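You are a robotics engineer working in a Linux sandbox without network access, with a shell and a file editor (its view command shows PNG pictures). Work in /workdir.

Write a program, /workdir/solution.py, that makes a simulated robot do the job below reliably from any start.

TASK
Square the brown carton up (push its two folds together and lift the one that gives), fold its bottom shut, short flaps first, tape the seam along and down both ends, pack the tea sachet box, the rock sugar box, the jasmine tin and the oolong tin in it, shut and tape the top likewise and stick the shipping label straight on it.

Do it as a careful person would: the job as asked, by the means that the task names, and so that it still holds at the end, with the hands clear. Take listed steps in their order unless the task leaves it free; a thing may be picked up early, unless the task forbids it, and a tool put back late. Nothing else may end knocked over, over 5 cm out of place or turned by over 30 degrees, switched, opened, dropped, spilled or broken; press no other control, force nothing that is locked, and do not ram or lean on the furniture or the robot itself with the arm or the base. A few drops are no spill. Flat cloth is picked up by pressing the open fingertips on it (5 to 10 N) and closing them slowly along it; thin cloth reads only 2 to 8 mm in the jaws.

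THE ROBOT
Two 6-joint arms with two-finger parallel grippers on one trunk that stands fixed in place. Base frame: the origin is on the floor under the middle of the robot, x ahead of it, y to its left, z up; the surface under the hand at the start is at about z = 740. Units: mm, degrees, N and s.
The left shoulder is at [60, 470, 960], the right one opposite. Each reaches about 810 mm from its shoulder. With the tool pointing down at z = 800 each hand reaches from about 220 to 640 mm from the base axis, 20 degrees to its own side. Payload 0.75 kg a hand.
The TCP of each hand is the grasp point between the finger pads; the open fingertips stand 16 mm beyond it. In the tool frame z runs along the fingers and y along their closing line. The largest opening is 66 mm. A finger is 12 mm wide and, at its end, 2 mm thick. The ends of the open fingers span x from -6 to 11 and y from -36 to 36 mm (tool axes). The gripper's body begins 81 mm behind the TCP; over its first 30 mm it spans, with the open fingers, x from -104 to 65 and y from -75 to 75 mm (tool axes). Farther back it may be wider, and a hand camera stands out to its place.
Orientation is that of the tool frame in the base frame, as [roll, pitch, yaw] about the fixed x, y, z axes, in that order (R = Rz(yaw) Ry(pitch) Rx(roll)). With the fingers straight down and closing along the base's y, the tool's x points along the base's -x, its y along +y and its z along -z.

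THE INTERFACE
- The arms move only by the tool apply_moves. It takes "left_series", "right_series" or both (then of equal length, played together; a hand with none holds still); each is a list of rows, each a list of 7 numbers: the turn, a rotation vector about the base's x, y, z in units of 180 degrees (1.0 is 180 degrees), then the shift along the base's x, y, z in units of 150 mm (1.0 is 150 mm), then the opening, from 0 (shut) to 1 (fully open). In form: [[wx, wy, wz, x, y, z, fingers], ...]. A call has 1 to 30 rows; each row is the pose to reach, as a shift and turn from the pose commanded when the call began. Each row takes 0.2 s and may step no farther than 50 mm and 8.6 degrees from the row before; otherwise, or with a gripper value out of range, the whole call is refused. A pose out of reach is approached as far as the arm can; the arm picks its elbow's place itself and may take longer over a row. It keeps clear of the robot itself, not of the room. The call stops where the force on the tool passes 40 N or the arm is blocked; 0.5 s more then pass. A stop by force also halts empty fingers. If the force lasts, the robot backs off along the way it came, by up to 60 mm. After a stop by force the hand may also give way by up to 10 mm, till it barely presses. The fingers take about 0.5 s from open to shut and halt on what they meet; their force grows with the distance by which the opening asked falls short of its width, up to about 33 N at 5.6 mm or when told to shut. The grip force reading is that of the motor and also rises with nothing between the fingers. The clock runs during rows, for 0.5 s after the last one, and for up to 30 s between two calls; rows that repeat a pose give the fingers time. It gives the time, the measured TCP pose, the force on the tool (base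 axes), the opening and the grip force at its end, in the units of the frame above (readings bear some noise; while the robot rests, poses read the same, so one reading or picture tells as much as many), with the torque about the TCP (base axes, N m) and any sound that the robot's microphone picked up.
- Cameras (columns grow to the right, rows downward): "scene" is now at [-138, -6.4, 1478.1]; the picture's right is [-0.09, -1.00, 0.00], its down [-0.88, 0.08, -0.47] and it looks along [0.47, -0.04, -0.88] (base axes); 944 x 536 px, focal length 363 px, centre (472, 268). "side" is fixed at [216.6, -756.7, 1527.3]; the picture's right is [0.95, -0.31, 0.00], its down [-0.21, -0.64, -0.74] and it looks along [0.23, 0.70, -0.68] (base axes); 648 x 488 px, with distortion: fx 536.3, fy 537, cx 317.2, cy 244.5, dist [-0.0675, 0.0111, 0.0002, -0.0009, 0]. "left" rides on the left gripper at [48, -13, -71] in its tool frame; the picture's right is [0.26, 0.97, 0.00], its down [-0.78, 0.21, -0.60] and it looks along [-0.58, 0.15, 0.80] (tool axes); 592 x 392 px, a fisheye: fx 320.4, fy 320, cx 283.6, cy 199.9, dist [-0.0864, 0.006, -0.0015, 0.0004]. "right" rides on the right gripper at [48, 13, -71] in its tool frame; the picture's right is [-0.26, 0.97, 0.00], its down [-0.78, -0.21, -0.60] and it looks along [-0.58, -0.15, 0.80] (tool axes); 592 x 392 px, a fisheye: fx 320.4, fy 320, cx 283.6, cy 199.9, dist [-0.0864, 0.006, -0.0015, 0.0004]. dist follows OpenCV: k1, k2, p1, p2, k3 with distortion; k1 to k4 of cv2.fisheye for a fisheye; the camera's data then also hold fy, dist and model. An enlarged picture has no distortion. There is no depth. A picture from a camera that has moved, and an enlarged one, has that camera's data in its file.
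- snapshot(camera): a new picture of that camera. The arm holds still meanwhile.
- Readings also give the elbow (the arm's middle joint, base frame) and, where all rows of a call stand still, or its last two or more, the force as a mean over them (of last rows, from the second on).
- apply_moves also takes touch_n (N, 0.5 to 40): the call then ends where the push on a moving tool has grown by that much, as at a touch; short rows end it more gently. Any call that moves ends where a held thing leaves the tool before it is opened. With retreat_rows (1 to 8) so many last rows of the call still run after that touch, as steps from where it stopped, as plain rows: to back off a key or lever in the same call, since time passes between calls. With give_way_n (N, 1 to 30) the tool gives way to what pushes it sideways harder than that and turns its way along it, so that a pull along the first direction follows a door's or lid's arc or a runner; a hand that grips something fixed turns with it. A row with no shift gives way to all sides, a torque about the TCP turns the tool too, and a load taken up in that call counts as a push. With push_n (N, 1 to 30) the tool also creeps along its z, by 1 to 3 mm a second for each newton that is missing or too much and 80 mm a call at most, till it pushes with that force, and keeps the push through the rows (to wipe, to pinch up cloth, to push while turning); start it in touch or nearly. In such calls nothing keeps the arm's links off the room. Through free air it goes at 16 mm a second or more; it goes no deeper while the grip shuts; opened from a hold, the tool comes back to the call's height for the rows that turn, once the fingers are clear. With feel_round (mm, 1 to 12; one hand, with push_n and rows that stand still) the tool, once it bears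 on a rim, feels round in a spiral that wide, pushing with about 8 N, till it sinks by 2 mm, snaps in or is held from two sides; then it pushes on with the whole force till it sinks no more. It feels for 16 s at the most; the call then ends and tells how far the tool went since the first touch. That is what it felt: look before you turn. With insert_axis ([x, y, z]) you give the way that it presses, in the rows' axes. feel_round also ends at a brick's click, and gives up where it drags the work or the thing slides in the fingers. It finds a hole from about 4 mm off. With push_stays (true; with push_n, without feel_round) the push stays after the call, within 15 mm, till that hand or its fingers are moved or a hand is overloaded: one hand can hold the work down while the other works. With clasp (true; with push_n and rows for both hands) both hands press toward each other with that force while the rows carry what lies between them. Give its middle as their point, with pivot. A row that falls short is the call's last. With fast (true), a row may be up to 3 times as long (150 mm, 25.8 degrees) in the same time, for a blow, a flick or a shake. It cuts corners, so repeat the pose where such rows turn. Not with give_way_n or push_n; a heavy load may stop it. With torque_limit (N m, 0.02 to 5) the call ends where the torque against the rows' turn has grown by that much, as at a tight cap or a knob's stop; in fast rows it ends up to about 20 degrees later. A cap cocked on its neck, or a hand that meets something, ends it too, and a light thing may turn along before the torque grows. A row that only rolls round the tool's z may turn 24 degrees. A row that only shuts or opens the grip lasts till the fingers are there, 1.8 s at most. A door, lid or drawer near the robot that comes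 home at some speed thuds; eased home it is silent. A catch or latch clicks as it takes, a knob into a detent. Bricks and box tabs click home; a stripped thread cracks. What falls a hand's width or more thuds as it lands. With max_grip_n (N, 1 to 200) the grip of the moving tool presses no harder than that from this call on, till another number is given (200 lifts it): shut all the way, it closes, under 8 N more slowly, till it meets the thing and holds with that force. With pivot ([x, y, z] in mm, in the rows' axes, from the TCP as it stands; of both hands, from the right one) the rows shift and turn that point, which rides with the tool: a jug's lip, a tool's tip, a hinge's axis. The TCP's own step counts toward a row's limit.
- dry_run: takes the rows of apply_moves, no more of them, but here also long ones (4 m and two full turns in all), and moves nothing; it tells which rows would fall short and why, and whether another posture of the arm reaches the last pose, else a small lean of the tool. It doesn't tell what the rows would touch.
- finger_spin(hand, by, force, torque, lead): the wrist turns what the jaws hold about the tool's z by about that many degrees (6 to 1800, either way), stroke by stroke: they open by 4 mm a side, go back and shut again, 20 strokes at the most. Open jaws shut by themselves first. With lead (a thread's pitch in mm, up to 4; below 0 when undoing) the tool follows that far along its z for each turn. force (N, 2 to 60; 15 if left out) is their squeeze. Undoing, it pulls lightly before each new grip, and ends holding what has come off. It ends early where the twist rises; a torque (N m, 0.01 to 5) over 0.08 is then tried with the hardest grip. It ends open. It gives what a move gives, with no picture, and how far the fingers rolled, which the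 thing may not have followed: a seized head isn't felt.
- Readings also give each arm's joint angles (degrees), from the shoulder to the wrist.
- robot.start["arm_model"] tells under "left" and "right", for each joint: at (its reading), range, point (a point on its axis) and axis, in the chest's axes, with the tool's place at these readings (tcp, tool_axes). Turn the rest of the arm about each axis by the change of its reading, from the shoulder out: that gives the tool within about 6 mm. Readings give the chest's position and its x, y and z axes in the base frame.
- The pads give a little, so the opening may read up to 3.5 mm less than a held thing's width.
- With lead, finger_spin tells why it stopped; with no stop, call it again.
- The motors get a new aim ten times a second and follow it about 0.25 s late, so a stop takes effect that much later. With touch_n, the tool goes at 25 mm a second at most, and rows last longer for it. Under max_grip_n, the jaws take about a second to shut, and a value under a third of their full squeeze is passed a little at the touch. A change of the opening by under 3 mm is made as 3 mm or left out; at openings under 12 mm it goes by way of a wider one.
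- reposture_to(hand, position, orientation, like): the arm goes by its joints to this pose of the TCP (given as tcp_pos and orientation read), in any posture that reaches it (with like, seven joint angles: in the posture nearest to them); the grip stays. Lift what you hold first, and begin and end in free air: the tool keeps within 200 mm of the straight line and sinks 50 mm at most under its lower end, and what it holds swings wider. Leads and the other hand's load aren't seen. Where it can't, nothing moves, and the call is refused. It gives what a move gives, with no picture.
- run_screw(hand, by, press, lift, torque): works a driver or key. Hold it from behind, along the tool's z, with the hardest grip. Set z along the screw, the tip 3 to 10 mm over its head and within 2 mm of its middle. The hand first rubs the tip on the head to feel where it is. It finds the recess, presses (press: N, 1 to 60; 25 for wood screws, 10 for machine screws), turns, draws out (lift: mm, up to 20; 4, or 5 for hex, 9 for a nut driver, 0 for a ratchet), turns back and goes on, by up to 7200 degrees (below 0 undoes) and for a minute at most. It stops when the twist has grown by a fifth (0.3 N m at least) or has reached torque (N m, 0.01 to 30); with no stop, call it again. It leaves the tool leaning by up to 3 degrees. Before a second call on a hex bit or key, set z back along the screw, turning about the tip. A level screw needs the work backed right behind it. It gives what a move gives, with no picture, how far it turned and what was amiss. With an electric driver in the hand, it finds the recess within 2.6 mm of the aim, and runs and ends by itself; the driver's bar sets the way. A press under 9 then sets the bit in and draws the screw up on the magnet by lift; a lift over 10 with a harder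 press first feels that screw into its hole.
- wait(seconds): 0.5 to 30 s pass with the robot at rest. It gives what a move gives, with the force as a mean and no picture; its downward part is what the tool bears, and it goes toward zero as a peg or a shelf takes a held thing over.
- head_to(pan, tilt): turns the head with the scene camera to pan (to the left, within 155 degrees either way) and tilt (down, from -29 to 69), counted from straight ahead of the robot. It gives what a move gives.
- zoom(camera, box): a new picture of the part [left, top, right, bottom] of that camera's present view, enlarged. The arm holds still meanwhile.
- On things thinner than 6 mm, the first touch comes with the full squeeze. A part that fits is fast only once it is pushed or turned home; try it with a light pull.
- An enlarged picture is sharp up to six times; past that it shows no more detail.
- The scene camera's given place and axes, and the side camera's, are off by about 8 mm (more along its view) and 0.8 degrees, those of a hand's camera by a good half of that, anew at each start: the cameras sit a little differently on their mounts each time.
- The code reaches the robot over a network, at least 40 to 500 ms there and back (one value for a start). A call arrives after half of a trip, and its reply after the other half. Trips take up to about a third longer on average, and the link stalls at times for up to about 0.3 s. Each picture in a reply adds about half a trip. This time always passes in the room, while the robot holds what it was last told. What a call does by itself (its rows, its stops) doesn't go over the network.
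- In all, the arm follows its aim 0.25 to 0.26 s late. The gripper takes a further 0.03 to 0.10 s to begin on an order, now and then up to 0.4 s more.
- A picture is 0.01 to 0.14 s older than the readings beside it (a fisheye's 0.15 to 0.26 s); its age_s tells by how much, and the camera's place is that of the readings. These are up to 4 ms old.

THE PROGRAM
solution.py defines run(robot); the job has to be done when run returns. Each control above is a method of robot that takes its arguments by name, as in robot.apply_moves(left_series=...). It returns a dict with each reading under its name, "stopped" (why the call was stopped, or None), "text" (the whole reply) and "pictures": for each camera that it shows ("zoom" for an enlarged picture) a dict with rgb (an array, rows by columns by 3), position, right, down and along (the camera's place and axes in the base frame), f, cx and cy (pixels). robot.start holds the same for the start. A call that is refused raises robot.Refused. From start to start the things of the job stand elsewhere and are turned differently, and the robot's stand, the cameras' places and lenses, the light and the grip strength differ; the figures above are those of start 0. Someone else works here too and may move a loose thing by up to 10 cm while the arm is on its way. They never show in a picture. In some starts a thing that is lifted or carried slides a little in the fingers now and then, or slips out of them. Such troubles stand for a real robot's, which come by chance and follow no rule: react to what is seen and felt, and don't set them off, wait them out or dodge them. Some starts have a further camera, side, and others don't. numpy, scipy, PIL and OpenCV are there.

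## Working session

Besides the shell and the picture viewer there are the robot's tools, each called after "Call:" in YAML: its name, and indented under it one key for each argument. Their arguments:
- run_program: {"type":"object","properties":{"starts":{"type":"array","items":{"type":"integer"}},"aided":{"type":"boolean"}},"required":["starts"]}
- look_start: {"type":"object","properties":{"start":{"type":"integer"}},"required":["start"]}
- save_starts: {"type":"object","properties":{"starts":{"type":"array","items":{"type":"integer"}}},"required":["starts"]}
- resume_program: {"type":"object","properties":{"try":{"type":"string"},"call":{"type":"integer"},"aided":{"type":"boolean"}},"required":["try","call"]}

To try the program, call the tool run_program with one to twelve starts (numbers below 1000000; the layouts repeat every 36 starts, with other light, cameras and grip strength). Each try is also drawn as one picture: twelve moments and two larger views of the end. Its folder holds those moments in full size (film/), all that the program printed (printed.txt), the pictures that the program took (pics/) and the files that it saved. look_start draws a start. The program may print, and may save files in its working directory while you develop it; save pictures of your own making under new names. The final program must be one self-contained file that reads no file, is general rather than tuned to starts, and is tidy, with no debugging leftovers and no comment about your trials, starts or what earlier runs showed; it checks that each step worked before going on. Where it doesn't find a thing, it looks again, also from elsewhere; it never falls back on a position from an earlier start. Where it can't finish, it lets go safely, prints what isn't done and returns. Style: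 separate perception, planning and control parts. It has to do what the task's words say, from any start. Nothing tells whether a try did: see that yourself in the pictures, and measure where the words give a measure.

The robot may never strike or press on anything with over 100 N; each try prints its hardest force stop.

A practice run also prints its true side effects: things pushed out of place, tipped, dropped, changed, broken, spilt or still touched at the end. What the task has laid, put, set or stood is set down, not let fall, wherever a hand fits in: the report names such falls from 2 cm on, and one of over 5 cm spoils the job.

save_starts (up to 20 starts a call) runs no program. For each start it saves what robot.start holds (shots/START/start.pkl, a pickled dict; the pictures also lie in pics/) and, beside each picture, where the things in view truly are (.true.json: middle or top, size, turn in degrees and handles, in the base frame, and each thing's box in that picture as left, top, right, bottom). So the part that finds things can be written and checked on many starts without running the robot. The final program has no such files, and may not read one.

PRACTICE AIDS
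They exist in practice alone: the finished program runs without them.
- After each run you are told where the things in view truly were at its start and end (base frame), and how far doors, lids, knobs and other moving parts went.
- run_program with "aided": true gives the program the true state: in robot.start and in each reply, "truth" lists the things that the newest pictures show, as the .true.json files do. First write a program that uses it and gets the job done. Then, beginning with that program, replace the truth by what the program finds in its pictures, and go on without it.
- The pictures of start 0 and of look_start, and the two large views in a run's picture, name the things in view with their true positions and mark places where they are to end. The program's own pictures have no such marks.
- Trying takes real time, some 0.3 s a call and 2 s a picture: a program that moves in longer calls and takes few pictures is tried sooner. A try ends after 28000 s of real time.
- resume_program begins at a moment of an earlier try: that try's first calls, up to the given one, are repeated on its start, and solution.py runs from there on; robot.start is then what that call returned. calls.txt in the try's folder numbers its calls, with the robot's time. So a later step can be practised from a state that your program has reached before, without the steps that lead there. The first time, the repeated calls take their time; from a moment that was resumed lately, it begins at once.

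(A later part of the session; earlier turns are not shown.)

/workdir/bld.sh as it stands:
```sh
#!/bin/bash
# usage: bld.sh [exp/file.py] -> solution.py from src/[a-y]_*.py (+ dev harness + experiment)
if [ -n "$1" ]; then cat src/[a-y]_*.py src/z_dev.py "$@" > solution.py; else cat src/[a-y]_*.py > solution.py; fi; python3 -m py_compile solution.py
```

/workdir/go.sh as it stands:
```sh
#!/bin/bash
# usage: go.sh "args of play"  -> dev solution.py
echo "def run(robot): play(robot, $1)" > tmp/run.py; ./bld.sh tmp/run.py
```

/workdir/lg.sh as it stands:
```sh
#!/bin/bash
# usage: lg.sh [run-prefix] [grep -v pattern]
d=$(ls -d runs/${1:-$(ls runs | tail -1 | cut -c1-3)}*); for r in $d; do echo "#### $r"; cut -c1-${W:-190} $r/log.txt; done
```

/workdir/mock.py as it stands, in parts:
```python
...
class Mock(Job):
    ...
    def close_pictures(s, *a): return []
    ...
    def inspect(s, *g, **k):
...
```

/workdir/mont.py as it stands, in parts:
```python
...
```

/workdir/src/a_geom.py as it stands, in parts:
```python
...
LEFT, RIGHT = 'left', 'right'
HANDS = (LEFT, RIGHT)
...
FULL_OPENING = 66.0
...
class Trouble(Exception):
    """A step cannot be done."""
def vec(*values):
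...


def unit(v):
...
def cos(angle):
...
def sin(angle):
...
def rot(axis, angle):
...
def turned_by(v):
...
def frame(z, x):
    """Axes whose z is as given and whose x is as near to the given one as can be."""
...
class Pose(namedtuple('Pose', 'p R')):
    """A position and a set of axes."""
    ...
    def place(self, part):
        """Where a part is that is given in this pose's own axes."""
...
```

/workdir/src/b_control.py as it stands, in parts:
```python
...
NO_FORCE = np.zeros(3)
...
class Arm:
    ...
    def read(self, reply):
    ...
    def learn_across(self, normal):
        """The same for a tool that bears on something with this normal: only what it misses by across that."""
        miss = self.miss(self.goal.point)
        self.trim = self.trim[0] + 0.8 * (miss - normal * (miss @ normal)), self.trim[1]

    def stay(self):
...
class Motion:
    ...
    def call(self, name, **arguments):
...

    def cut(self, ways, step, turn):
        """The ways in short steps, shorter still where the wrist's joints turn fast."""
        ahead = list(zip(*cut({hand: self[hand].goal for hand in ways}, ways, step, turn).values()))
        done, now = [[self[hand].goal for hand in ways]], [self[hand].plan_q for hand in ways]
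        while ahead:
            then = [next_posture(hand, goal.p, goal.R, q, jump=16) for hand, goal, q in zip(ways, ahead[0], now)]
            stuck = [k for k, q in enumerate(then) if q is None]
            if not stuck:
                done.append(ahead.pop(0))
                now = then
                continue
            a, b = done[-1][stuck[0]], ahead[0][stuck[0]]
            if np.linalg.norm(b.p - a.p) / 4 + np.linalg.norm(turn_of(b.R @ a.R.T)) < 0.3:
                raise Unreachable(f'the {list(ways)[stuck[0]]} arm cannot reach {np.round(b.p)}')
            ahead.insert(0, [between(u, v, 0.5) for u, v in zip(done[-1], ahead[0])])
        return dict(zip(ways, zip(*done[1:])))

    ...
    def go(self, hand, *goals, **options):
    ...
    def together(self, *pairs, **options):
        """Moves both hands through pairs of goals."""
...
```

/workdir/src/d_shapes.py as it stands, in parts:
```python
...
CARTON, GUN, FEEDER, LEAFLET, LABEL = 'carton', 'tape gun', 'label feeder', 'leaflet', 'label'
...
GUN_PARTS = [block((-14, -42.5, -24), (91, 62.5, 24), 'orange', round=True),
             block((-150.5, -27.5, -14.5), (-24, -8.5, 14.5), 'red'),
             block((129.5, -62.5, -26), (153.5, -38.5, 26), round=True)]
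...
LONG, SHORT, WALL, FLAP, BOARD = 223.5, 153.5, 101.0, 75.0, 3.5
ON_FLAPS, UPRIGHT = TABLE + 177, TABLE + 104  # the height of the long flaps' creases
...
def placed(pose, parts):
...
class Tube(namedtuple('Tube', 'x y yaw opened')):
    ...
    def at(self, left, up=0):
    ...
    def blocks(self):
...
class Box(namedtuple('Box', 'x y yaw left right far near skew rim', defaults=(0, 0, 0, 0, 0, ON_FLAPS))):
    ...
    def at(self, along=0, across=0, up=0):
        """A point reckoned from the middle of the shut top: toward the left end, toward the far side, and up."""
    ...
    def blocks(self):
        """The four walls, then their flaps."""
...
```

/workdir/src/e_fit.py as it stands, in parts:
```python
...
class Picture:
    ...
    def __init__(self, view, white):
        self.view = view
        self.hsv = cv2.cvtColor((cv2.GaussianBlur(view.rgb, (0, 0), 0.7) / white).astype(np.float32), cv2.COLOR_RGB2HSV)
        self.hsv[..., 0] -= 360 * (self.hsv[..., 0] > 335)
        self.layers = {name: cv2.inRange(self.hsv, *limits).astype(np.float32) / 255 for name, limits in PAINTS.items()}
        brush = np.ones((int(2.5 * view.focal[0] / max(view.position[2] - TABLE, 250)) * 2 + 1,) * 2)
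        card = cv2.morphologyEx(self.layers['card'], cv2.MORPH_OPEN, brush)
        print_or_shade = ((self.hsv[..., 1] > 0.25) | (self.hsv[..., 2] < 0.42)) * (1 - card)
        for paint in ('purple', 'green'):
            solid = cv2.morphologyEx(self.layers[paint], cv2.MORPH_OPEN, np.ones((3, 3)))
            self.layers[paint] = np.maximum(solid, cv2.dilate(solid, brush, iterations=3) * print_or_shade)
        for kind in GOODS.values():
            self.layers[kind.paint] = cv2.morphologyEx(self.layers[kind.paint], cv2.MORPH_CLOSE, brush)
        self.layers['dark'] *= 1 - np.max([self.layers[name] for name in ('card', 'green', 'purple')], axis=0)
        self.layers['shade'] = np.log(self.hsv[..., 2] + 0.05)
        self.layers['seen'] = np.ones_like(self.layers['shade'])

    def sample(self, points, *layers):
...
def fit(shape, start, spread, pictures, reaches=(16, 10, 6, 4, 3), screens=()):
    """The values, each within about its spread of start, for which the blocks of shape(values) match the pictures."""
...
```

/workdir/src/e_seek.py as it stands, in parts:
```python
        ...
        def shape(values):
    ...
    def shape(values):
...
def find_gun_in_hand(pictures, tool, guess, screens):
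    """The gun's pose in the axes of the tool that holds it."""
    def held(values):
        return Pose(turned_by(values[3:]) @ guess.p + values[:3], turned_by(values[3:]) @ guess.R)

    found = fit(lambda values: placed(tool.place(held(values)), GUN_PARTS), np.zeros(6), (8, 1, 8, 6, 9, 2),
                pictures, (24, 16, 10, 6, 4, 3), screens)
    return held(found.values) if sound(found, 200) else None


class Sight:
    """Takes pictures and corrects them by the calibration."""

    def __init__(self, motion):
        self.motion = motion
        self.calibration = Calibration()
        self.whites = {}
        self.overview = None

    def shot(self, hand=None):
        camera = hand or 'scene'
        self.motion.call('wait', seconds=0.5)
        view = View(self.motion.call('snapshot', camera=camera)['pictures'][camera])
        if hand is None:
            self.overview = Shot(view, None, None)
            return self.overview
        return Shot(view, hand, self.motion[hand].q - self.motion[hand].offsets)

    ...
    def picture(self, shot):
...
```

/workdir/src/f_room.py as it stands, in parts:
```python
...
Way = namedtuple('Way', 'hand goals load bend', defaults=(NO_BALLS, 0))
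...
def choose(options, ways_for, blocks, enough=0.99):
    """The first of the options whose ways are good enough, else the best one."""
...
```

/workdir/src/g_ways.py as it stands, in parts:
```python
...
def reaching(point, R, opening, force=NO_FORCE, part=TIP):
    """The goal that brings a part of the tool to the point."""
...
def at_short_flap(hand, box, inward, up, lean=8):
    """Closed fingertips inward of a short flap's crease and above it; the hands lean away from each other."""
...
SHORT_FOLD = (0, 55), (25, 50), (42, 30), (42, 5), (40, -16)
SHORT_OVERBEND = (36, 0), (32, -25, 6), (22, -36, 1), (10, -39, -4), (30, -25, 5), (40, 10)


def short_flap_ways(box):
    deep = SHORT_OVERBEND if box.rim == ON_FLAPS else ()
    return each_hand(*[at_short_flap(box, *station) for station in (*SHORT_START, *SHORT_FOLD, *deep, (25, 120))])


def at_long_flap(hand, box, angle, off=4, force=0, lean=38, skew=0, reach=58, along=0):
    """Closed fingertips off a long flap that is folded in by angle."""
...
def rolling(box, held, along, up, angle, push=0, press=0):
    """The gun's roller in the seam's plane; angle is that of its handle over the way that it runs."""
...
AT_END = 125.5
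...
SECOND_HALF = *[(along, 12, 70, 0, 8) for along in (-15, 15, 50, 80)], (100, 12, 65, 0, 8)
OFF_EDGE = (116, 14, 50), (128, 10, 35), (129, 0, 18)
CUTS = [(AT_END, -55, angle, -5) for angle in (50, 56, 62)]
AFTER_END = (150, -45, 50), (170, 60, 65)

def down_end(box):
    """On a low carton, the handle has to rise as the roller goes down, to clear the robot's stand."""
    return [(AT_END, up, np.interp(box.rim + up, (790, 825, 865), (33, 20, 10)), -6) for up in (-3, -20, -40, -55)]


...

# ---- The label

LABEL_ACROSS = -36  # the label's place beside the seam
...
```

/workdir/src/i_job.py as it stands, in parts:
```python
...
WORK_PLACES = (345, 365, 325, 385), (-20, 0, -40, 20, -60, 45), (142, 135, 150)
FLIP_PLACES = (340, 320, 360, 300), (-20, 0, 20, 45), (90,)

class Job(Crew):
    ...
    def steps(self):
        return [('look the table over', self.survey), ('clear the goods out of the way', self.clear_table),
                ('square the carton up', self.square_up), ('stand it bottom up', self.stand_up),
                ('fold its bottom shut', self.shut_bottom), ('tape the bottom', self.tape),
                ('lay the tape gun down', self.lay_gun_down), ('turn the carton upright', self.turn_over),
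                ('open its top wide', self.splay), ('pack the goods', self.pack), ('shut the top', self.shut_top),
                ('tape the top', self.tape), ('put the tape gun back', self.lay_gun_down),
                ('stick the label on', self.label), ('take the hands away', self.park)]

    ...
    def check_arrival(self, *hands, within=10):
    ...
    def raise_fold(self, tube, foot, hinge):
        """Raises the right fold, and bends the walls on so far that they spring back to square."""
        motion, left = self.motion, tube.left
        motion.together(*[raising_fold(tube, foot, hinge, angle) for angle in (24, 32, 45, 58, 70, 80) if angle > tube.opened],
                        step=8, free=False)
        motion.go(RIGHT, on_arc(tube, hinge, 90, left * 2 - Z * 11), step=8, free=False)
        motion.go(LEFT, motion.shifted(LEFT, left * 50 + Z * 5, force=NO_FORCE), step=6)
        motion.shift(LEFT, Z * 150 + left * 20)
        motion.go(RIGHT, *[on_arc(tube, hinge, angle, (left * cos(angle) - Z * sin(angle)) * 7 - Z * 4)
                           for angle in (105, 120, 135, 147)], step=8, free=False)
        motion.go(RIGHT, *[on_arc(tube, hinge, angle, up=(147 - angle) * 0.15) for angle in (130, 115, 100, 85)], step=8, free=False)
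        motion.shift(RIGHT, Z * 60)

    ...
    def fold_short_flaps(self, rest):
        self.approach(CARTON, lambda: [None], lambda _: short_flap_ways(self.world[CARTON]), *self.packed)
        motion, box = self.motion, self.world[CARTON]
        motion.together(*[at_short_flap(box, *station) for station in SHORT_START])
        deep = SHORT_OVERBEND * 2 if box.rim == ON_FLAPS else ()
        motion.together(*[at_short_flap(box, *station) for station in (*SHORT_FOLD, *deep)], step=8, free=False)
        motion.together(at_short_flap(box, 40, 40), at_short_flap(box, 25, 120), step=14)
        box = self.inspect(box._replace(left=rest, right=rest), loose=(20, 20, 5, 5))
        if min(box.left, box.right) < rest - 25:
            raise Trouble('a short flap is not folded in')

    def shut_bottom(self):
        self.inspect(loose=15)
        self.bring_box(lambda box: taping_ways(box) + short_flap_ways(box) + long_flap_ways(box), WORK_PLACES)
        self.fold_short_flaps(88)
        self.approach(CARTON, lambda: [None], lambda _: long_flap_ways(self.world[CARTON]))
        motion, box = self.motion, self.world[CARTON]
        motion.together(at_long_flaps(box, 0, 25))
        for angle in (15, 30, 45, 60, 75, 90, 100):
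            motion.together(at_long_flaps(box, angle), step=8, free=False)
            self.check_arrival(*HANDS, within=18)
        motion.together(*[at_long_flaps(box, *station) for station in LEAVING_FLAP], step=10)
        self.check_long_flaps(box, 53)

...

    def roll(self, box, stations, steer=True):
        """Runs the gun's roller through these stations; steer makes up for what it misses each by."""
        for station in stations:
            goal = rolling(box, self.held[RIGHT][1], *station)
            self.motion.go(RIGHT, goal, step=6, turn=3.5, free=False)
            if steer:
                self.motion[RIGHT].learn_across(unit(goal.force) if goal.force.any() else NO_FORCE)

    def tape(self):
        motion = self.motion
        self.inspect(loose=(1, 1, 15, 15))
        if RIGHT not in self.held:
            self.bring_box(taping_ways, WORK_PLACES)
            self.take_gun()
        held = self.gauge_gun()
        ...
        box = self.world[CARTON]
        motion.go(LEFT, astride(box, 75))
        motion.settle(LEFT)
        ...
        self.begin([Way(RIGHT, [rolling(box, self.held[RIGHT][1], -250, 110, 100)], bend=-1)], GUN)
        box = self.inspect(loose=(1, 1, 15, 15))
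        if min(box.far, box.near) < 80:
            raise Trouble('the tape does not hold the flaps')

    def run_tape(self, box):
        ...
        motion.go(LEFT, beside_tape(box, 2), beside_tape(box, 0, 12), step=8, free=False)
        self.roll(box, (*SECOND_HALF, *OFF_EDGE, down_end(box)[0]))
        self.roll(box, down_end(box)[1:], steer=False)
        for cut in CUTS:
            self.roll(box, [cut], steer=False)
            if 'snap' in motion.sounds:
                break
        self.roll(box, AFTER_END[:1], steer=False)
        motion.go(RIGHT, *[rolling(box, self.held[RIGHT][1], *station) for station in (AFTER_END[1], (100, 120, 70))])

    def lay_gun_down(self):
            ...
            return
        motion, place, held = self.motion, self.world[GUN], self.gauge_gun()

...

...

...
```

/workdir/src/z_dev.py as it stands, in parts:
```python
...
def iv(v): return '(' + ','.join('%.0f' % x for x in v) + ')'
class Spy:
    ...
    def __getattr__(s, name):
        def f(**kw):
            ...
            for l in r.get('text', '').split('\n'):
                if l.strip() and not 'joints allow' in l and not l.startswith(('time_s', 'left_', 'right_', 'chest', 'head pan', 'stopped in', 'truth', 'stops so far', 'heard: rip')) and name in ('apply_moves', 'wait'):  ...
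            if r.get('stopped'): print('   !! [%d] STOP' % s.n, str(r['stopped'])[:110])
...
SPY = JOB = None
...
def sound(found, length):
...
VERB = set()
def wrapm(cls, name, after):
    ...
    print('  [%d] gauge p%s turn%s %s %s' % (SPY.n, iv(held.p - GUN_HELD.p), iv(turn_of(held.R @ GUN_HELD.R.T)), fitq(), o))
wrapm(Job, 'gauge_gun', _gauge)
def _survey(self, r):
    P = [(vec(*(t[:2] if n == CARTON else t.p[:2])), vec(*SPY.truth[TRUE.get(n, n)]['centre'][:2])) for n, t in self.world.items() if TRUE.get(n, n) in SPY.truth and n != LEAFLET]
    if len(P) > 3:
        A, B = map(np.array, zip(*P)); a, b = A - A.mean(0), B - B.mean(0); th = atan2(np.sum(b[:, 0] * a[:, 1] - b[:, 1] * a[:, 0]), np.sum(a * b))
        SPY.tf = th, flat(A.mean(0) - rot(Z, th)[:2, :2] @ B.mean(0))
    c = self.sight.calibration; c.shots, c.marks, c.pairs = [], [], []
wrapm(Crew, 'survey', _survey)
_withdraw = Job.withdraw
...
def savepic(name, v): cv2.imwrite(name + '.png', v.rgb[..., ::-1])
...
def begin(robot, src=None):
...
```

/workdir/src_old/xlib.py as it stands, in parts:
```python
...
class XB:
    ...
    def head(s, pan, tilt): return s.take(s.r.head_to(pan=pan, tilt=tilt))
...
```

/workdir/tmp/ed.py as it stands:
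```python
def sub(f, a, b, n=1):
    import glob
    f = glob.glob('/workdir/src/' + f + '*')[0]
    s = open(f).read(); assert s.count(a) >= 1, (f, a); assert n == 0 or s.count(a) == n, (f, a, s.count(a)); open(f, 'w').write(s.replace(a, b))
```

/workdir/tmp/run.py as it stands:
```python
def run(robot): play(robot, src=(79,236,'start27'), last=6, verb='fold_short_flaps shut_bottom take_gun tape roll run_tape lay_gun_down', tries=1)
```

```bash
cd /workdir && ./lg.sh
```

```text
#### runs/082_start27
  [239] see carton (277,1,91,-0,2,1,-0,-3,917) 0.85/2075 n1 err(0,-2) y0.2 LBF:-0 LW:87 RBF:1 RW:87
  [246] see carton (277,1,91,-0,2,1,-0,-3,917) 0.74/2755 n2 err(0,-2) y0.2 BBF:-1 BW:93 FBF:1 FTF:1 LBF:-0 LTF:0 LW:87 RBF:1 RW:87
  [256] see carton (343,-15,142,-1,3,1,-0,-6,917) 0.93/2950 n1 err(0,-3) y-0.2 FBF:1 LBF:0 RBF:1
  [268] see carton (343,-16,142,-1,3,1,-0,-6,917) 0.85/3960 n3 err(0,-3) y-0.3 BBF:-1 BW:94 FBF:1 LBF:0 LTF:0 LW:86 RBF:1 RTF:0 RW:86
  [269] fold_short_flaps | l p(248,97,968) miss(-1,-3,-0) r0 F(-1,-1,3) w5.1 | r p(478,-89,971) miss(-1,4,-3) r0 F(1,0,1) w5.3
  [272] fold_short_flaps | l p(306,47,922) miss(-0,1,1) r0 F(-0,1,-2) w5.1 | r p(417,-36,920) miss(2,-3,3) r1 F(0,0,-2) w5.3
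  [273] fold_short_flaps | l p(293,59,1032) miss(1,-2,1) r0 F(-1,0,-2) w5.1 | r p(428,-45,1031) miss(2,-2,2) r1 F(-3,-4,-2) w5.3
  [280] see carton (340,-16,140,82,84,-1,-3,-5,917) 0.92/2875 n1 err(-2,-2) y-1.2 FBF:-1 RBF:84
  [293] see carton (341,-16,140,82,84,-1,-3,-5,917) 0.86/4750 n3 err(-1,-2) y-1.3 BBF:-1 BTF:1 BW:93 FBF:-1 FTF:0 LBF:84 LW:87 RBF:84 RW:87
  [294] shut_bottom | l p(415,58,977) miss(-3,-2,-2) r1 F(8,-4,1) w5.1 | r p(269,-87,976) miss(0,-2,-1) r0 F(0,1,2) w5.3
  [295] shut_bottom | l p(393,34,975) miss(-6,-4,-1) r1 F(10,-2,1) w4.1 | r p(293,-64,973) miss(1,1,1) r0 F(-5,-7,-0) w4.2
  [296] shut_bottom | l p(384,25,974) miss(-8,-5,-4) r1 F(10,-1,2) w4.1 | r p(302,-55,970) miss(2,2,-0) r0 F(-7,-8,2) w4.2
  [297] shut_bottom | l p(377,17,968) miss(-9,-6,-7) r1 F(9,-1,2) w4.1 | r p(312,-45,962) miss(1,1,-1) r0 F(-6,-8,2) w4.4
  [298] shut_bottom | l p(365,6,951) miss(-5,-3,-2) r1 F(8,-3,6) w5.1 | r p(320,-37,953) miss(1,-0,-3) r0 F(-5,-7,2) w4.8
  [299] shut_bottom | l p(361,2,940) miss(-5,-3,-4) r1 F(4,2,6) w5.3 | r p(325,-31,941) miss(-0,-1,-5) r1 F(-5,-6,4) w5.3
  [300] shut_bottom | l p(357,-3,926) miss(-3,-0,-5) r1 F(3,2,6) w4.9 | r p(328,-28,928) miss(-1,-2,-7) r1 F(-2,0,6) w4.9
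  [301] shut_bottom | l p(356,-5,919) miss(-2,2,-8) r1 F(4,4,12) w4.4 | r p(329,-27,921) miss(-2,-3,-10) r1 F(-2,-2,9) w4.9
  [302] shut_bottom | l p(417,65,990) miss(3,-1,2) r0 F(-6,5,-2) w5.1 | r p(262,-99,989) miss(-1,2,3) r0 F(2,3,0) w5.3
  [309] see carton (343,-11,137,88,88,45,44,-2,917) 0.91/2860 n1 err(-3,-2) y-0.3 FBF:45 RBF:88
== 4 fold its bottom shut done, ck 309, t 0 cpu 11
  [312] see carton (342,-11,137,88,88,45,44,-2,917) 0.90/2830 n1 err(-3,-2) y-0.3 FBF:45 RBF:88
  [321] take_gun | r p(360,-475,797) miss(-3,0,1) r1 F(1,-0,2) w49.6
  [322] take_gun | r p(357,-474,795) miss(0,-1,2) r0 F(3,-0,-3) w49.6
  [323] take_gun | r p(355,-473,797) miss(2,-1,0) r1 F(3,-0,-2) w49.6
  [324] take_gun | r p(355,-463,752) miss(-2,1,-3) r1 F(1,-1,1) w49.6
  [325] take_gun | r p(351,-460,748) miss(3,-1,1) r1 F(-3,1,1) w49.6
  [326] take_gun | r p(352,-461,748) miss(1,-0,1) r1 F(-0,0,-2) w49.6
  [327] take_gun | r p(354,-463,749) miss(-1,1,0) r1 F(1,-0,0) w22.3
  [329] take_gun | r p(449,-481,1054) miss(-0,3,4) r2 F(0,0,-6) w21.9
  [332] gauge p(2,-1,5) turn(-2,-4,-0) 0.55/575 true roller err(-3,7,1) turn(-2,-2,1)
  [345] see carton (343,-11,137,88,88,45,44,-2,917) 0.85/3990 n3 err(-3,-2) y-0.0 BBF:45 BW:89 FBF:45 LBF:88 LTF:0 LW:91 RBF:88 RW:91
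  [346] tape | l p(289,42,995) miss(-1,-3,-1) r0 F(1,-1,2) w65.6
  [347] tape | l p(290,40,994) miss(-1,0,0) r0 F(-2,4,-2) w65.6
  [348] tape | l p(286,39,919) miss(3,1,0) r1 F(0,-0,24) w53.0
  [349] see carton (343,-12,138,90,90,90,90,-2,917) 0.88/2235 n1 err(-3,-2) y-0.7 BBF:90 BW:90 FBF:90 FTF:2 LBF:90 LTF:0 LW:90 RBF:90
  [350] run_tape | r p(586,-224,969) miss(2,4,-2) r1 F(-4,-0,-2) w21.9
  [351] run_tape | r p(589,-218,963) miss(1,-1,2) r0 F(-4,-0,-3) w21.9
  [352] run_tape | r p(590,-218,964) miss(0,-1,1) r0 F(-2,0,-6) w21.9
  [355] gauge p(3,-1,7) turn(-1,-7,-1) 0.68/760 true roller err(-1,5,-4) turn(-1,0,1)
  [356] roll | r p(580,-209,959) miss(-1,-1,-0) r0 F(4,1,-7) w21.9
  [357] roll | r p(575,-204,959) miss(-2,0,1) r0 F(4,1,-8) w21.9
  [358] roll | r p(570,-201,959) miss(1,-1,2) r0 F(7,-2,-6) w22.3
  [359] roll | r p(568,-199,968) miss(6,-2,2) r1 F(3,-1,-9) w22.6
  [360] roll | r p(569,-197,979) miss(5,-4,1) r1 F(2,-3,-8) w22.8
  [361] roll | r p(569,-196,1000) miss(4,-5,1) r1 F(1,-2,-7) w22.8
  [362] roll | r p(569,-196,1018) miss(5,-5,-0) r1 F(2,-2,-8) w22.8
  [363] roll | r p(559,-188,1060) miss(-0,-0,-3) r0 F(0,-0,-7) w22.8
  [364] roll | r p(519,-147,1113) miss(-1,-2,-4) r1 F(1,0,-7) w21.9
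  [365] roll | r p(460,-92,1131) miss(4,0,2) r1 F(1,0,-7) w21.8
  [368] gauge p(6,0,12) turn(0,-13,-0) 0.61/550 true roller err(-2,1,-3) turn(-1,-0,-1)
  [369] roll | r p(462,-94,1123) miss(5,0,5) r2 F(1,-0,2) w21.9
  [370] roll | r p(453,-85,1123) miss(1,6,5) r2 F(1,-1,4) w21.9
  [371] roll | r p(433,-63,1123) miss(3,4,5) r3 F(-1,-4,-0) w21.9
  [372] roll | r p(420,-42,1125) miss(-7,-4,4) r1 F(-1,-2,5) w21.8
  [373] run_tape | l p(284,37,964) miss(4,3,0) r0 F(-0,0,-2) w52.4
  [374] run_tape | l p(391,21,958) miss(-2,-1,1) r0 F(-7,4,-1) w5.8
  [375] run_tape | l p(389,20,918) miss(0,-0,1) r1 F(3,1,17) w3.4
  [376] roll | r p(346,22,1124) miss(-2,0,4) r1 F(1,-5,4) w21.8
  [377] roll | r p(323,42,1124) miss(-2,1,4) r1 F(-1,-5,2) w21.8
  [378] roll | r p(296,67,1124) miss(-1,-1,4) r1 F(1,-6,4) w21.8
  [379] roll | r p(272,86,1124) miss(0,1,4) r1 F(0,-5,3) w21.8
  [380] roll | r p(245,112,1119) miss(1,0,4) r2 F(1,-5,2) w21.8
  [381] roll | r p(198,159,1108) miss(6,-8,1) r2 F(1,-6,-5) w21.8
  [382] roll | r p(163,191,1076) miss(-1,-3,-2) r2 F(1,-7,-5) w21.8
  [383] roll | r p(140,212,1014) miss(-3,1,4) r2 F(2,-9,-4) w21.8
  [384] roll | r p(137,214,993) miss(-6,8,-10) r1 F(-1,-5,-2) w21.8
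  [385] roll | r p(131,216,972) miss(-5,5,-14) r3 F(-3,2,2) w22.3
  [386] roll | r p(129,218,954) miss(-4,3,-17) r3 F(-6,4,3) w23.8
  [387] roll | r p(128,218,944) miss(-3,2,-21) r3 F(-6,7,3) w24.7
  [388] roll | r p(207,153,1050) miss(-25,12,-19) r4 F(-1,8,3) w27.0
  [389] roll | r p(220,141,1064) miss(-29,12,-23) r5 F(0,7,3) w27.0
  [390] roll | r p(233,127,1075) miss(-31,11,-25) r5 F(-1,6,5) w27.4
  [391] roll | r p(178,173,1053) miss(-7,3,-7) r1 F(1,-8,0) w27.9
   !! [392] heard: snap
  [392] run_tape | r p(259,99,1232) miss(1,-5,5) r2 F(0,5,-2) w23.6
  [393] tape | l p(389,20,983) miss(-0,0,6) r1 F(-5,4,-2) w5.8
  [406] see carton (342,-8,138,90,90,98,93,-2,917) 0.79/2345 n1 err(-2,-2) y-0.8 BBF:90 FBF:90 RBF:90 RW:90
== 5 tape the bottom done, ck 406, t 0 cpu 10
  [409] gauge p(9,-0,10) turn(-13,-1,-0) 0.49/495 true roller err(-6,6,-18) turn(10,4,0)
  [415] lay_gun_down | r p(545,-456,1066) miss(-0,-0,2) r1 F(-4,1,-4) w21.8
  [416] lay_gun_down | r p(545,-456,1070) miss(-1,1,-2) r1 F(-2,1,-4) w21.8
  [418] lay_gun_down | r p(345,-468,769) miss(2,-2,-3) r2 F(2,-0,-0) w21.9
  [419] lay_gun_down | r p(344,-469,769) miss(3,-2,-2) r2 F(0,-0,2) w30.8
  [421] lay_gun_down | r p(346,-468,844) miss(1,-2,-2) r1 F(-0,-1,-3) w49.8
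== 6 lay the tape gun down done, ck 424, t 0 cpu 1
```

```bash
cd /workdir && ls runs/082_start27/ runs/082_start27/film runs/082_start27/pics | head -70 | tr '\n' ' '; sed -n '380,395p' runs/082_start27/calls.txt | tr '\n' ';'
```

```text
runs/082_start27/: calls.txt ck309.pkl ck406.pkl ck424.pkl film film.png log.txt pics printed.txt solution.py  runs/082_start27/film: 00_534s.png 01_563s.png 02_595s.png 03_627s.png 04_664s.png 05_699s.png 06_780s.png 07_821s.png 08_866s.png 09_913s.png 10_962s.png 11_979s.png  runs/082_start27/pics: 278_zoom.json 278_zoom.png 281_zoom.json 281_zoom.png 287_left.json 287_left.png 288_zoom.json 288_zoom.png 299_zoom.json 299_zoom.png 309_right.json 309_right.png 311_left.json 311_left.png 312_zoom.json 312_zoom.png 325_zoom.json 325_zoom.png 336_right.json 336_right.png 338_left.json 338_left.png 339_zoom.json 339_zoom.png 356_zoom.json 356_zoom.png 359_zoom.json 359_zoom.png 367_right.json 367_right.png 368_zoom.json 368_zoom.png 379_right.json 379_right.png 380_zoom.json 380_zoom.png 391_left.json 391_left.png 393_right.json 393_right.png 394_zoom.json 394_zoom.png 398_zoom.json 380 855.8 s apply_moves;381 858.8 s apply_moves;382 861.6 s apply_moves;383 864.6 s apply_moves;384 866.3 s apply_moves;385 867.6 s apply_moves;386 869.0 s apply_moves;387 870.1 s apply_moves;388 875.3 s apply_moves;389 876.7 s apply_moves;390 878.1 s apply_moves;391 880.9 s apply_moves;392 883.4 s apply_moves;393 885.4 s apply_moves;394 892.0 s apply_moves;395 897.4 s apply_moves;
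```

View /workdir/runs/082_start27/film.png

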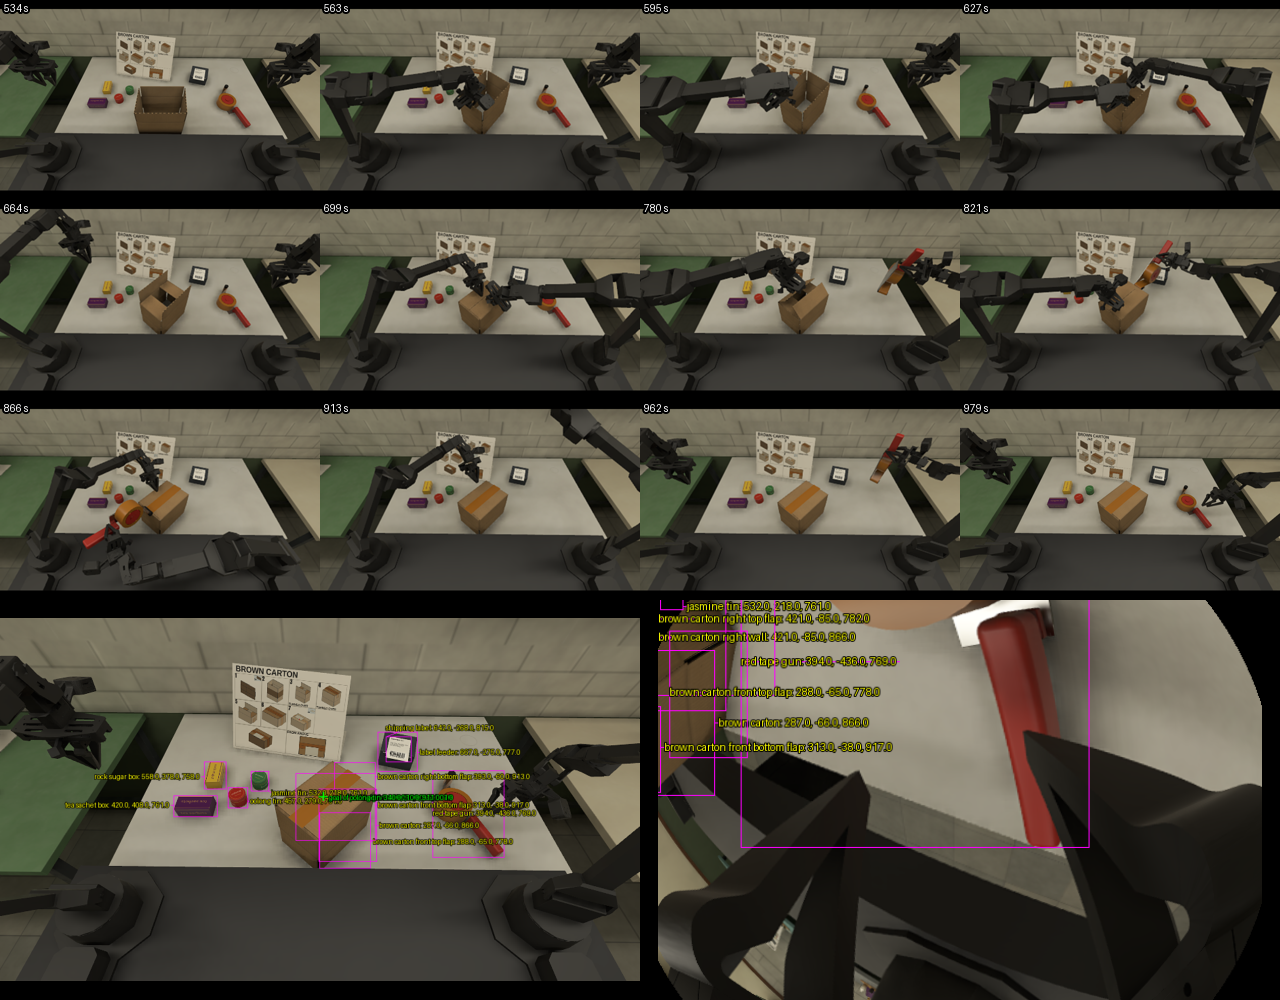

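```bash
cd /workdir && ls runs/082_start27/pics/*.png | sed 's/.*\///' | tr '\n' ' '; python3 mont.py 3 1500 runs/082_start27/film/08_866s.png:100,150,560,480 $(ls runs/082_start27/pics/*zoom.png | tail -3 | head -1) $(ls runs/082_start27/pics/*right.png | tail -2 | head -1)
```

```text
278_zoom.png 281_zoom.png 287_left.png 288_zoom.png 299_zoom.png 309_right.png 311_left.png 312_zoom.png 325_zoom.png 336_right.png 338_left.png 339_zoom.png 356_zoom.png 359_zoom.png 367_right.png 368_zoom.png 379_right.png 380_zoom.png 391_left.png 393_right.png 394_zoom.png 398_zoom.png 403_right.png 404_zoom.png 417_right.png 418_zoom.png 458_zoom.png 460_right.png 461_zoom.png 476_right.png 477_zoom.png 
```

View /workdir/tmp/m.png

```text
read_image /workdir/tmp/m.png failed: ret.returncode=1, ret.stderr=b'convert: the picture is 4500x993 pixels; each side may be at most 4096\n'
```

```bash
cd /workdir && python3 -c "
from PIL import Image; print(Image.open('runs/082_start27/film/08_866s.png').size)"; python3 mont.py 3 480 runs/082_start27/film/08_866s.png runs/082_start27/pics/458_zoom.png runs/082_start27/pics/460_right.png
```

```text
(640, 400)
```

View /workdir/tmp/m.png

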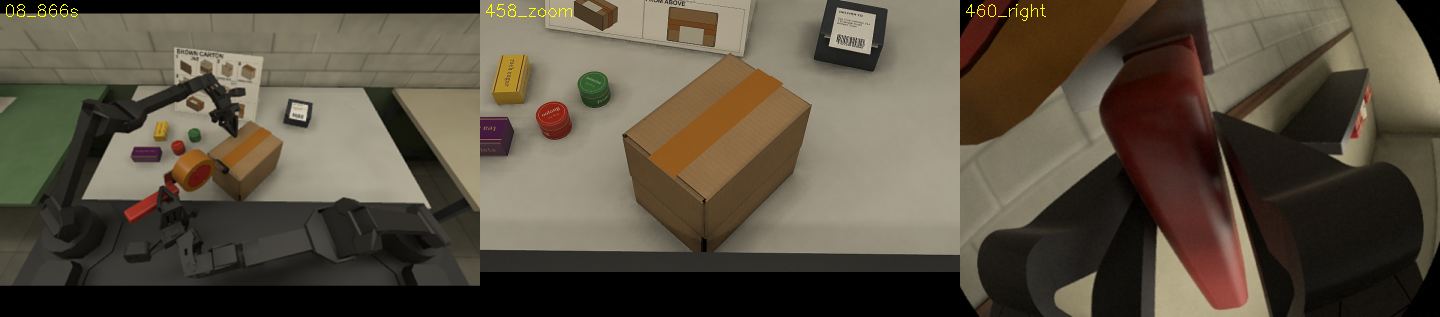

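```bash
cd /workdir && python3 - <<'E'
import cv2, numpy as np, glob
im=cv2.imread('runs/082_start27/pics/458_zoom.png'); print(im.shape)
s=im.shape[1]/480
white=im[int(230*s),int(400*s)].astype(np.float32)
hsv=cv2.cvtColor((cv2.GaussianBlur(im,(0,0),2)/white).astype(np.float32),cv2.COLOR_BGR2HSV)
for n,(x,y) in dict(tape=(235,120),top=(200,105),top2=(265,140),lwall=(185,195),lwall2=(165,175),fwall=(270,180)).items(): print(n,hsv[int(y*s),int(x*s)].round(2))
E
ls runs/068_start31/*.png runs/075_start31/*.png runs/077_start31/*.png
```

```text
(536, 944, 3)
tape [31.53  0.74  0.94]
top [32.2   0.42  0.87]
top2 [32.55  0.4   0.91]
lwall [34.11  0.42  0.56]
lwall2 [33.18  0.42  0.57]
fwall [33.18  0.42  0.57]
runs/068_start31/a0.png
runs/068_start31/a1.png
runs/068_start31/a2.png
runs/068_start31/film.png
runs/075_start31/a0.png
runs/075_start31/a1.png
runs/075_start31/film.png
runs/075_start31/r0.png
runs/077_start31/a0.png
runs/077_start31/a1.png
runs/077_start31/a2.png
runs/077_start31/a3.png
runs/077_start31/film.png
runs/077_start31/lf.png
runs/077_start31/r0.png
runs/077_start31/r1.png
```

```bash
cd /workdir
python3 - <<'E'
exec(open('tmp/ed.py').read())
sub('b', '''        """The same for a tool that bears on something with this normal: only what it misses by across that."""
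        miss = self.miss(self.goal.point)
        self.trim = self.trim[0] + 0.8 * (miss - normal * (miss @ normal)), self.trim[1]
''', '''        """The same for a tool that bears on something with this normal. Returns what it misses by across that."""
        miss = self.miss(self.goal.point)
        miss -= normal * (miss @ normal)
        self.trim = self.trim[0] + 0.8 * miss, self.trim[1]
        return np.linalg.norm(miss)
''')
sub('b', '''    def cut(self, ways, step, turn):
        """The ways in short''', '''    def rest(self, seconds):
        self.call('wait', seconds=seconds)

    def cut(self, ways, step, turn):
        """The ways in short''')
sub('e_seek', "self.motion.call('wait', seconds=0.5)", "self.motion.rest(0.5)")
sub('e_fit', "        self.layers['seen'] =", "        self.layers['vivid'] = self.hsv[..., 1]\n        self.layers['seen'] =")
sub('e_seek', '''    found = fit(lambda values: placed(tool.place(held(values)), GUN_PARTS), np.zeros(6), (8, 1, 8, 6, 9, 2),
                pictures, (24, 16, 10, 6, 4, 3), screens)
    return held(found.values) if sound(found, 200) else None
''', '''    def held(values):
        turn = turned_by(values[3:])
        return Pose(turn @ guess.p + values[:3], turn @ guess.R)

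    found = max((fit(lambda values: placed(tool.place(held(values)), GUN_PARTS), (0, 0, 0, 0, swing, 0),
                     (8, 1, 8, 4, 9, 2), pictures, (24, 16, 10, 6, 4, 3), screens) for swing in (0, -12, 12)), key=merit)
    return held(found.values) if sound(found, 200) else None


def tape_shown(picture, box, end):
    """Whether the picture shows tape down an end of the carton (1 or -1), or all along its seam (0)."""
    stations = [(end * (LONG + BOARD) / 2, up) for up in range(-28, -11, 4)] if end else [(x, 0) for x in range(-96, 97, 8)]
    across = np.arange(-62, 63, 4)
    vivid, = picture.sample(vec(*[[box.at(along, y, up) for y in across] for along, up in stations]), 'vivid')
    tape = vivid > np.median(vivid[:, np.abs(across) > 48]) + 0.15
    return np.mean(tape.sum(axis=1) > 7 if end else tape[:, np.abs(across) == 6].all(axis=1)) > 0.75
''')
sub('e_seek', '''    def held(values):
        return Pose(turned_by(values[3:]) @ guess.p + values[:3], turned_by(values[3:]) @ guess.R)

''', '')
sub('g', '''SHORT_OVERBEND = (36, 0), (32, -25, 6), (22, -36, 1), (10, -39, -4), (30, -25, 5), (40, 10)
''', '''SHORT_OVERBEND = (32, -25, 6), (22, -36, 1), (10, -39, -4)
SHORT_LEAVE = (38, -14), (40, 40), (25, 120)
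''')
sub('g', "*deep, (25, 120))", "*deep, *SHORT_LEAVE)")
sub('i', '''        deep = SHORT_OVERBEND * 2 if box.rim == ON_FLAPS else ()
        motion.together(*[at_short_flap(box, *station) for station in (*SHORT_FOLD, *deep)], step=8, free=False)
        motion.together(at_short_flap(box, 40, 40), at_short_flap(box, 25, 120), step=14)
''', '''        deep = SHORT_OVERBEND if box.rim == ON_FLAPS else ()
        motion.together(*[at_short_flap(box, *station) for station in (*SHORT_FOLD, *deep)], step=8, free=False)
        motion.rest(SETTING)
        motion.together(*[at_short_flap(box, *station) for station in SHORT_LEAVE], step=12)
''')
sub('i', "FLIP_PLACES = ", "SETTING = 4  # seconds for which a crease is held bent, so that it springs back less\nFLIP_PLACES = ")
sub('i', '''            self.check_arrival(*HANDS, within=18)
''', '''            self.check_arrival(*HANDS, within=18)
        motion.rest(SETTING)
''')
sub('i', '''                           for angle in (105, 120, 135, 147)], step=8, free=False)
''', '''                           for angle in (105, 120, 135, 147)], step=8, free=False)
        motion.rest(SETTING)
''')
sub('g', "OFF_EDGE = (116, 14, 50), (128, 10, 35), (129, 0, 18)\nCUTS = [(AT_END, -55, angle, -5) for angle in (50, 56, 62)]\nAFTER_END = (150, -45, 50), (170, 60, 65)",
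 "OFF_EDGE = (116, 16, 50), (130, 10, 35), (132, -2, 22), (131, -18, 22)\nCUTS = [(AT_END, -64, angle, -5) for angle in (50, 55, 60)]\nAFTER_END = (150, -55, 50), (170, 60, 65)")
sub('g', "np.interp(box.rim + up, (790, 825, 865), (33, 20, 10)), -6) for up in (-3, -20, -40, -55)]", "np.interp(box.rim + up, (780, 826), (36, 22)), -6) for up in (-18, -32, -48, -64)]")
sub('g', '''# ---- The label
''', '''def viewing_end(box, pitch, turn, roll):
    """The right hand's camera looks at the end that is turned away from the head."""
    way = rot(Z, turn) @ box.along * cos(pitch) - Z * sin(pitch)
    return reaching(box.at(-LONG / 2, 0, -25), frame(way, rot(way, roll) @ Z), FULL_OPENING, part=vec(-45, 0, 130))


# ---- The label
''')
sub('i', '''    def roll(self, box, stations, steer=True):
        """Runs the gun's roller through these stations; steer makes up for what it misses each by."""
        for station in stations:
            goal = rolling(box, self.held[RIGHT][1], *station)
            self.motion.go(RIGHT, goal, step=6, turn=3.5, free=False)
            if steer:
                self.motion[RIGHT].learn_across(unit(goal.force) if goal.force.any() else NO_FORCE)
''', '''    def roll(self, box, stations):
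        """Runs the gun's roller through these stations, making up for the tape's drag on the soft arm."""
        for station in stations:
            goal = rolling(box, self.held[RIGHT][1], *station)
            for _ in range(3):
                self.motion.go(RIGHT, goal, step=6, turn=3.5, free=False)
                miss = self.motion[RIGHT].learn_across(unit(goal.force) if goal.force.any() else NO_FORCE)
                if miss < 6:
                    break
            if miss > 12:
                raise Trouble('the tape gun is held back')
''')
sub('i', '''        self.roll(box, (*SECOND_HALF, *OFF_EDGE, down_end(box)[0]))
        self.roll(box, down_end(box)[1:], steer=False)
        for cut in CUTS:
            self.roll(box, [cut], steer=False)
            if 'snap' in motion.sounds:
                break
        self.roll(box, AFTER_END[:1], steer=False)
''', '''        self.roll(box, (*SECOND_HALF, *OFF_EDGE, *down_end(box)))
        for cut in CUTS:
            motion.go(RIGHT, rolling(box, self.held[RIGHT][1], *cut), step=6, turn=3.5, free=False)
            if 'snap' in motion.sounds:
                break
        motion.go(RIGHT, rolling(box, self.held[RIGHT][1], *AFTER_END[0]), step=6)
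''')
sub('i', '''        box = self.inspect(loose=(1, 1, 15, 15))
        if min(box.far, box.near) < 80:
            raise Trouble('the tape does not hold the flaps')
''', '''        self.lay_gun_down()
        self.check_tape()

    def check_tape(self):
        box = self.inspect(loose=(1, 1, 15, 15))
        near, = self.close_pictures(CARTON)
        if min(box.far, box.near) < 80 or not tape_shown(near, box, 0):
            raise Trouble('the tape does not hold the seam')
        options = itertools.product((35, 50), (0, 25, -25, 45), (0, 90, -90, 180))
        option = choose(options, lambda option: [Way(RIGHT, [viewing_end(box, *option)] * 2)], self.world.blocks())
        self.begin([Way(RIGHT, [viewing_end(box, *option)] * 2)])
        far = self.sight.picture(self.sight.shot(RIGHT))
        if not (tape_shown(near, box, 1) and tape_shown(far, box, -1)):
            raise Trouble('the tape does not run down both ends')
''')
sub('i', '''('fold its bottom shut', self.shut_bottom), ('tape the bottom', self.tape),
                ('lay the tape gun down', self.lay_gun_down), ('turn the carton upright', self.turn_over),
                ('open its top wide', self.splay), ('pack the goods', self.pack), ('shut the top', self.shut_top),
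                ('tape the top', self.tape), ('put the tape gun back', self.lay_gun_down),
                ('stick the label on', self.label), ('take the hands away', self.park)]''', '''('fold its bottom shut', self.shut_bottom), ('tape the bottom', self.tape),
                ('turn the carton upright', self.turn_over), ('open its top wide', self.splay),
                ('pack the goods', self.pack), ('shut the top', self.shut_top), ('tape the top', self.tape),
                ('stick the label on', self.label), ('take the hands away', self.park)]''')
sub('i', '''        if RIGHT not in self.held:
            return
        motion, place''', '''        motion, place''')
sub('z', "wrapm(Job, 'gauge_gun', _gauge)\n", """wrapm(Job, 'gauge_gun', _gauge)
_tape_shown = tape_shown
def tape_shown(picture, box, end):
    r = _tape_shown(picture, box, end); a = np.arange(-62, 63, 2)
    st = [(end * 113.5, up) for up in range(-90, 0, 2)] if end else [(x, 0) for x in range(-110, 111, 2)]
    v, = picture.sample(vec(*[[box.at(s, y, u) for y in a] for s, u in st]), 'vivid'); t = v > np.median(v[:, np.abs(a) > 48]) + 0.15; ok = t.sum(1) > 14
    print('  [%d] tape end %d: %s length %d, across %s' % (SPY.n, end, r, 2 * ok.sum(), iv([a[row].mean() for row in t[ok][::max(ok.sum() // 3, 1)]]))); savepic('tape%d_%d' % (SPY.n, end), picture.view); return r
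""")
sub('z', "not l.startswith(('time_s',", "not l.startswith(('heard: rip' * ('roll' not in VERB) or 'time_s', 'time_s',")
sub('z', ", 'stops so far', 'heard: rip')", ", 'stops so far')")
sub('z', "print('   !! [%d]' % s.n, l[:200])", "print('   !! [%d]' % s.n, l[:200]) if l != 'heard: rip' else print('~', end='')")
E
./go.sh "src=(79,236,'start27'), last=7, verb='roll turn_over splay', tries=1"
```

```text
(no output)
```

Call:
resume_program:
  try: "079_start27"
  call: 236
  aided: true

```text
start 27: the program ran to its end; ended at 1026 s after 213 calls; force stops 0; side effects: none; picture: runs/083_start27/film.png
truly, at the start (base frame, mm): brown carton middle [375.0, 35.0, 742.0], turned -89.0 degrees; tea sachet box middle [420.0, 408.0, 761.0], turned 91.0 degrees; brown carton inside top [330.0, 34.0, 818.0], turned -89.0 degrees; rock sugar box middle [558.0, 378.0, 758.0], turned -176.0 degrees; jasmine tin middle [532.0, 218.0, 761.0], turned -118.0 degrees; oolong tin middle [421.0, 253.0, 761.0], turned -61.0 degrees; shipping label middle [642.0, -268.0, 815.0], turned -106.0 degrees; brown carton front bottom flap middle [286.0, 34.0, 742.0], turned to 0.0 degrees (shut 90.0, open 0.0); brown carton left bottom flap middle [289.0, 69.0, 748.0], turned to 0.0 degrees (shut 90.0, open 0.0); brown carton back bottom flap middle [288.0, -116.0, 751.0], turned to 0.0 degrees (shut 90.0, open 0.0); brown carton left wall middle [374.0, 70.0, 748.0], turned to 2.0 degrees (shut 90.0, open 0.0); brown carton back wall middle [377.0, -115.0, 751.0], turned to 178.0 degrees (shut 90.0, open 0.0); brown carton front top flap middle [464.0, 36.0, 742.0], turned to 0.0 degrees (shut 90.0, open 0.0); brown carton left top flap middle [459.0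, 71.0, 748.0], turned to 0.0 degrees (shut 90.0, open 0.0); brown carton back top flap middle [466.0, -114.0, 751.0], turned to 0.0 degrees (shut 90.0, open 0.0)
truly, at the end (base frame, mm): brown carton middle [287.0, -73.0, 866.0], turned -41.0 degrees; tea sachet box middle [420.0, 408.0, 761.0], turned 91.0 degrees; brown carton inside top [337.0, -15.0, 911.0], turned -41.0 degrees; rock sugar box middle [558.0, 378.0, 758.0], turned -176.0 degrees; jasmine tin middle [532.0, 218.0, 761.0], turned -118.0 degrees; oolong tin middle [457.0, 279.0, 761.0], turned -56.0 degrees; shipping label middle [642.0, -268.0, 815.0], turned -106.0 degrees; brown carton right bottom flap middle [396.0, -64.0, 912.0], turned to 91.9 degrees (shut 90.0, open 0.0); brown carton right wall middle [424.0, -90.0, 866.0], turned to 87.9 degrees (shut 90.0, open 0.0); brown carton front bottom flap middle [312.0, -44.0, 917.0], turned to 90.2 degrees (shut 90.0, open 0.0); brown carton back bottom flap middle [366.0, 11.0, 917.0], turned to 90.4 degrees (shut 90.0, open 0.0); brown carton right top flap middle [424.0, -90.0, 782.0], turned to 0.0 degrees (shut 90.0, open 0.0); brown carton back wall middle [391.0, 40.0, 866.0], turned to 92.1 degrees (shut 90.0, open 0.0); brown carton left bottom flap middle [283.0, 30.0, 912.0], turned to 91.6 degrees (shut 90.0, open 0.0); label feeder middle [667.0, -275.0, 777.0], turned -106.0 degrees; brown carton front top flap middle [288.0, -73.0, 778.0], turned to 1.2 degrees (shut 90.0, open 0.0)
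truly, parts that move: brown carton front bottom flap turns from 90 (shut) to 0 (open) degrees: 0 at the start, -0.1 to 90.4 on the way, 90.2 at the end; brown carton left bottom flap turns from 90 (shut) to 0 (open) degrees: 0 at the start, -0.5 to 155.1 on the way, 91.6 at the end; brown carton back bottom flap turns from 90 (shut) to 0 (open) degrees: 0 at the start, -0.8 to 90.4 on the way, 90.4 at the end; brown carton left wall turns from 90 (shut) to 0 (open) degrees: 2 at the start, 2 to 88.3 on the way, 87.9 at the end; brown carton back wall turns from 90 (shut) to 0 (open) degrees: 178 at the start, 91.7 to 178 on the way, 92.1 at the end; brown carton front top flap turns from 90 (shut) to 0 (open) degrees: 0 at the start, -1 to 2 on the way, 1.2 at the end; brown carton left top flap turns from 90 (shut) to 0 (open) degrees: 0 at the start, 0 to 0 on the way, 0 at the end; brown carton back top flap turns from 90 (shut) to 0 (open) degrees: 0 at the start, -1.8 to 2.1 on the way, -0.5 at the end
```

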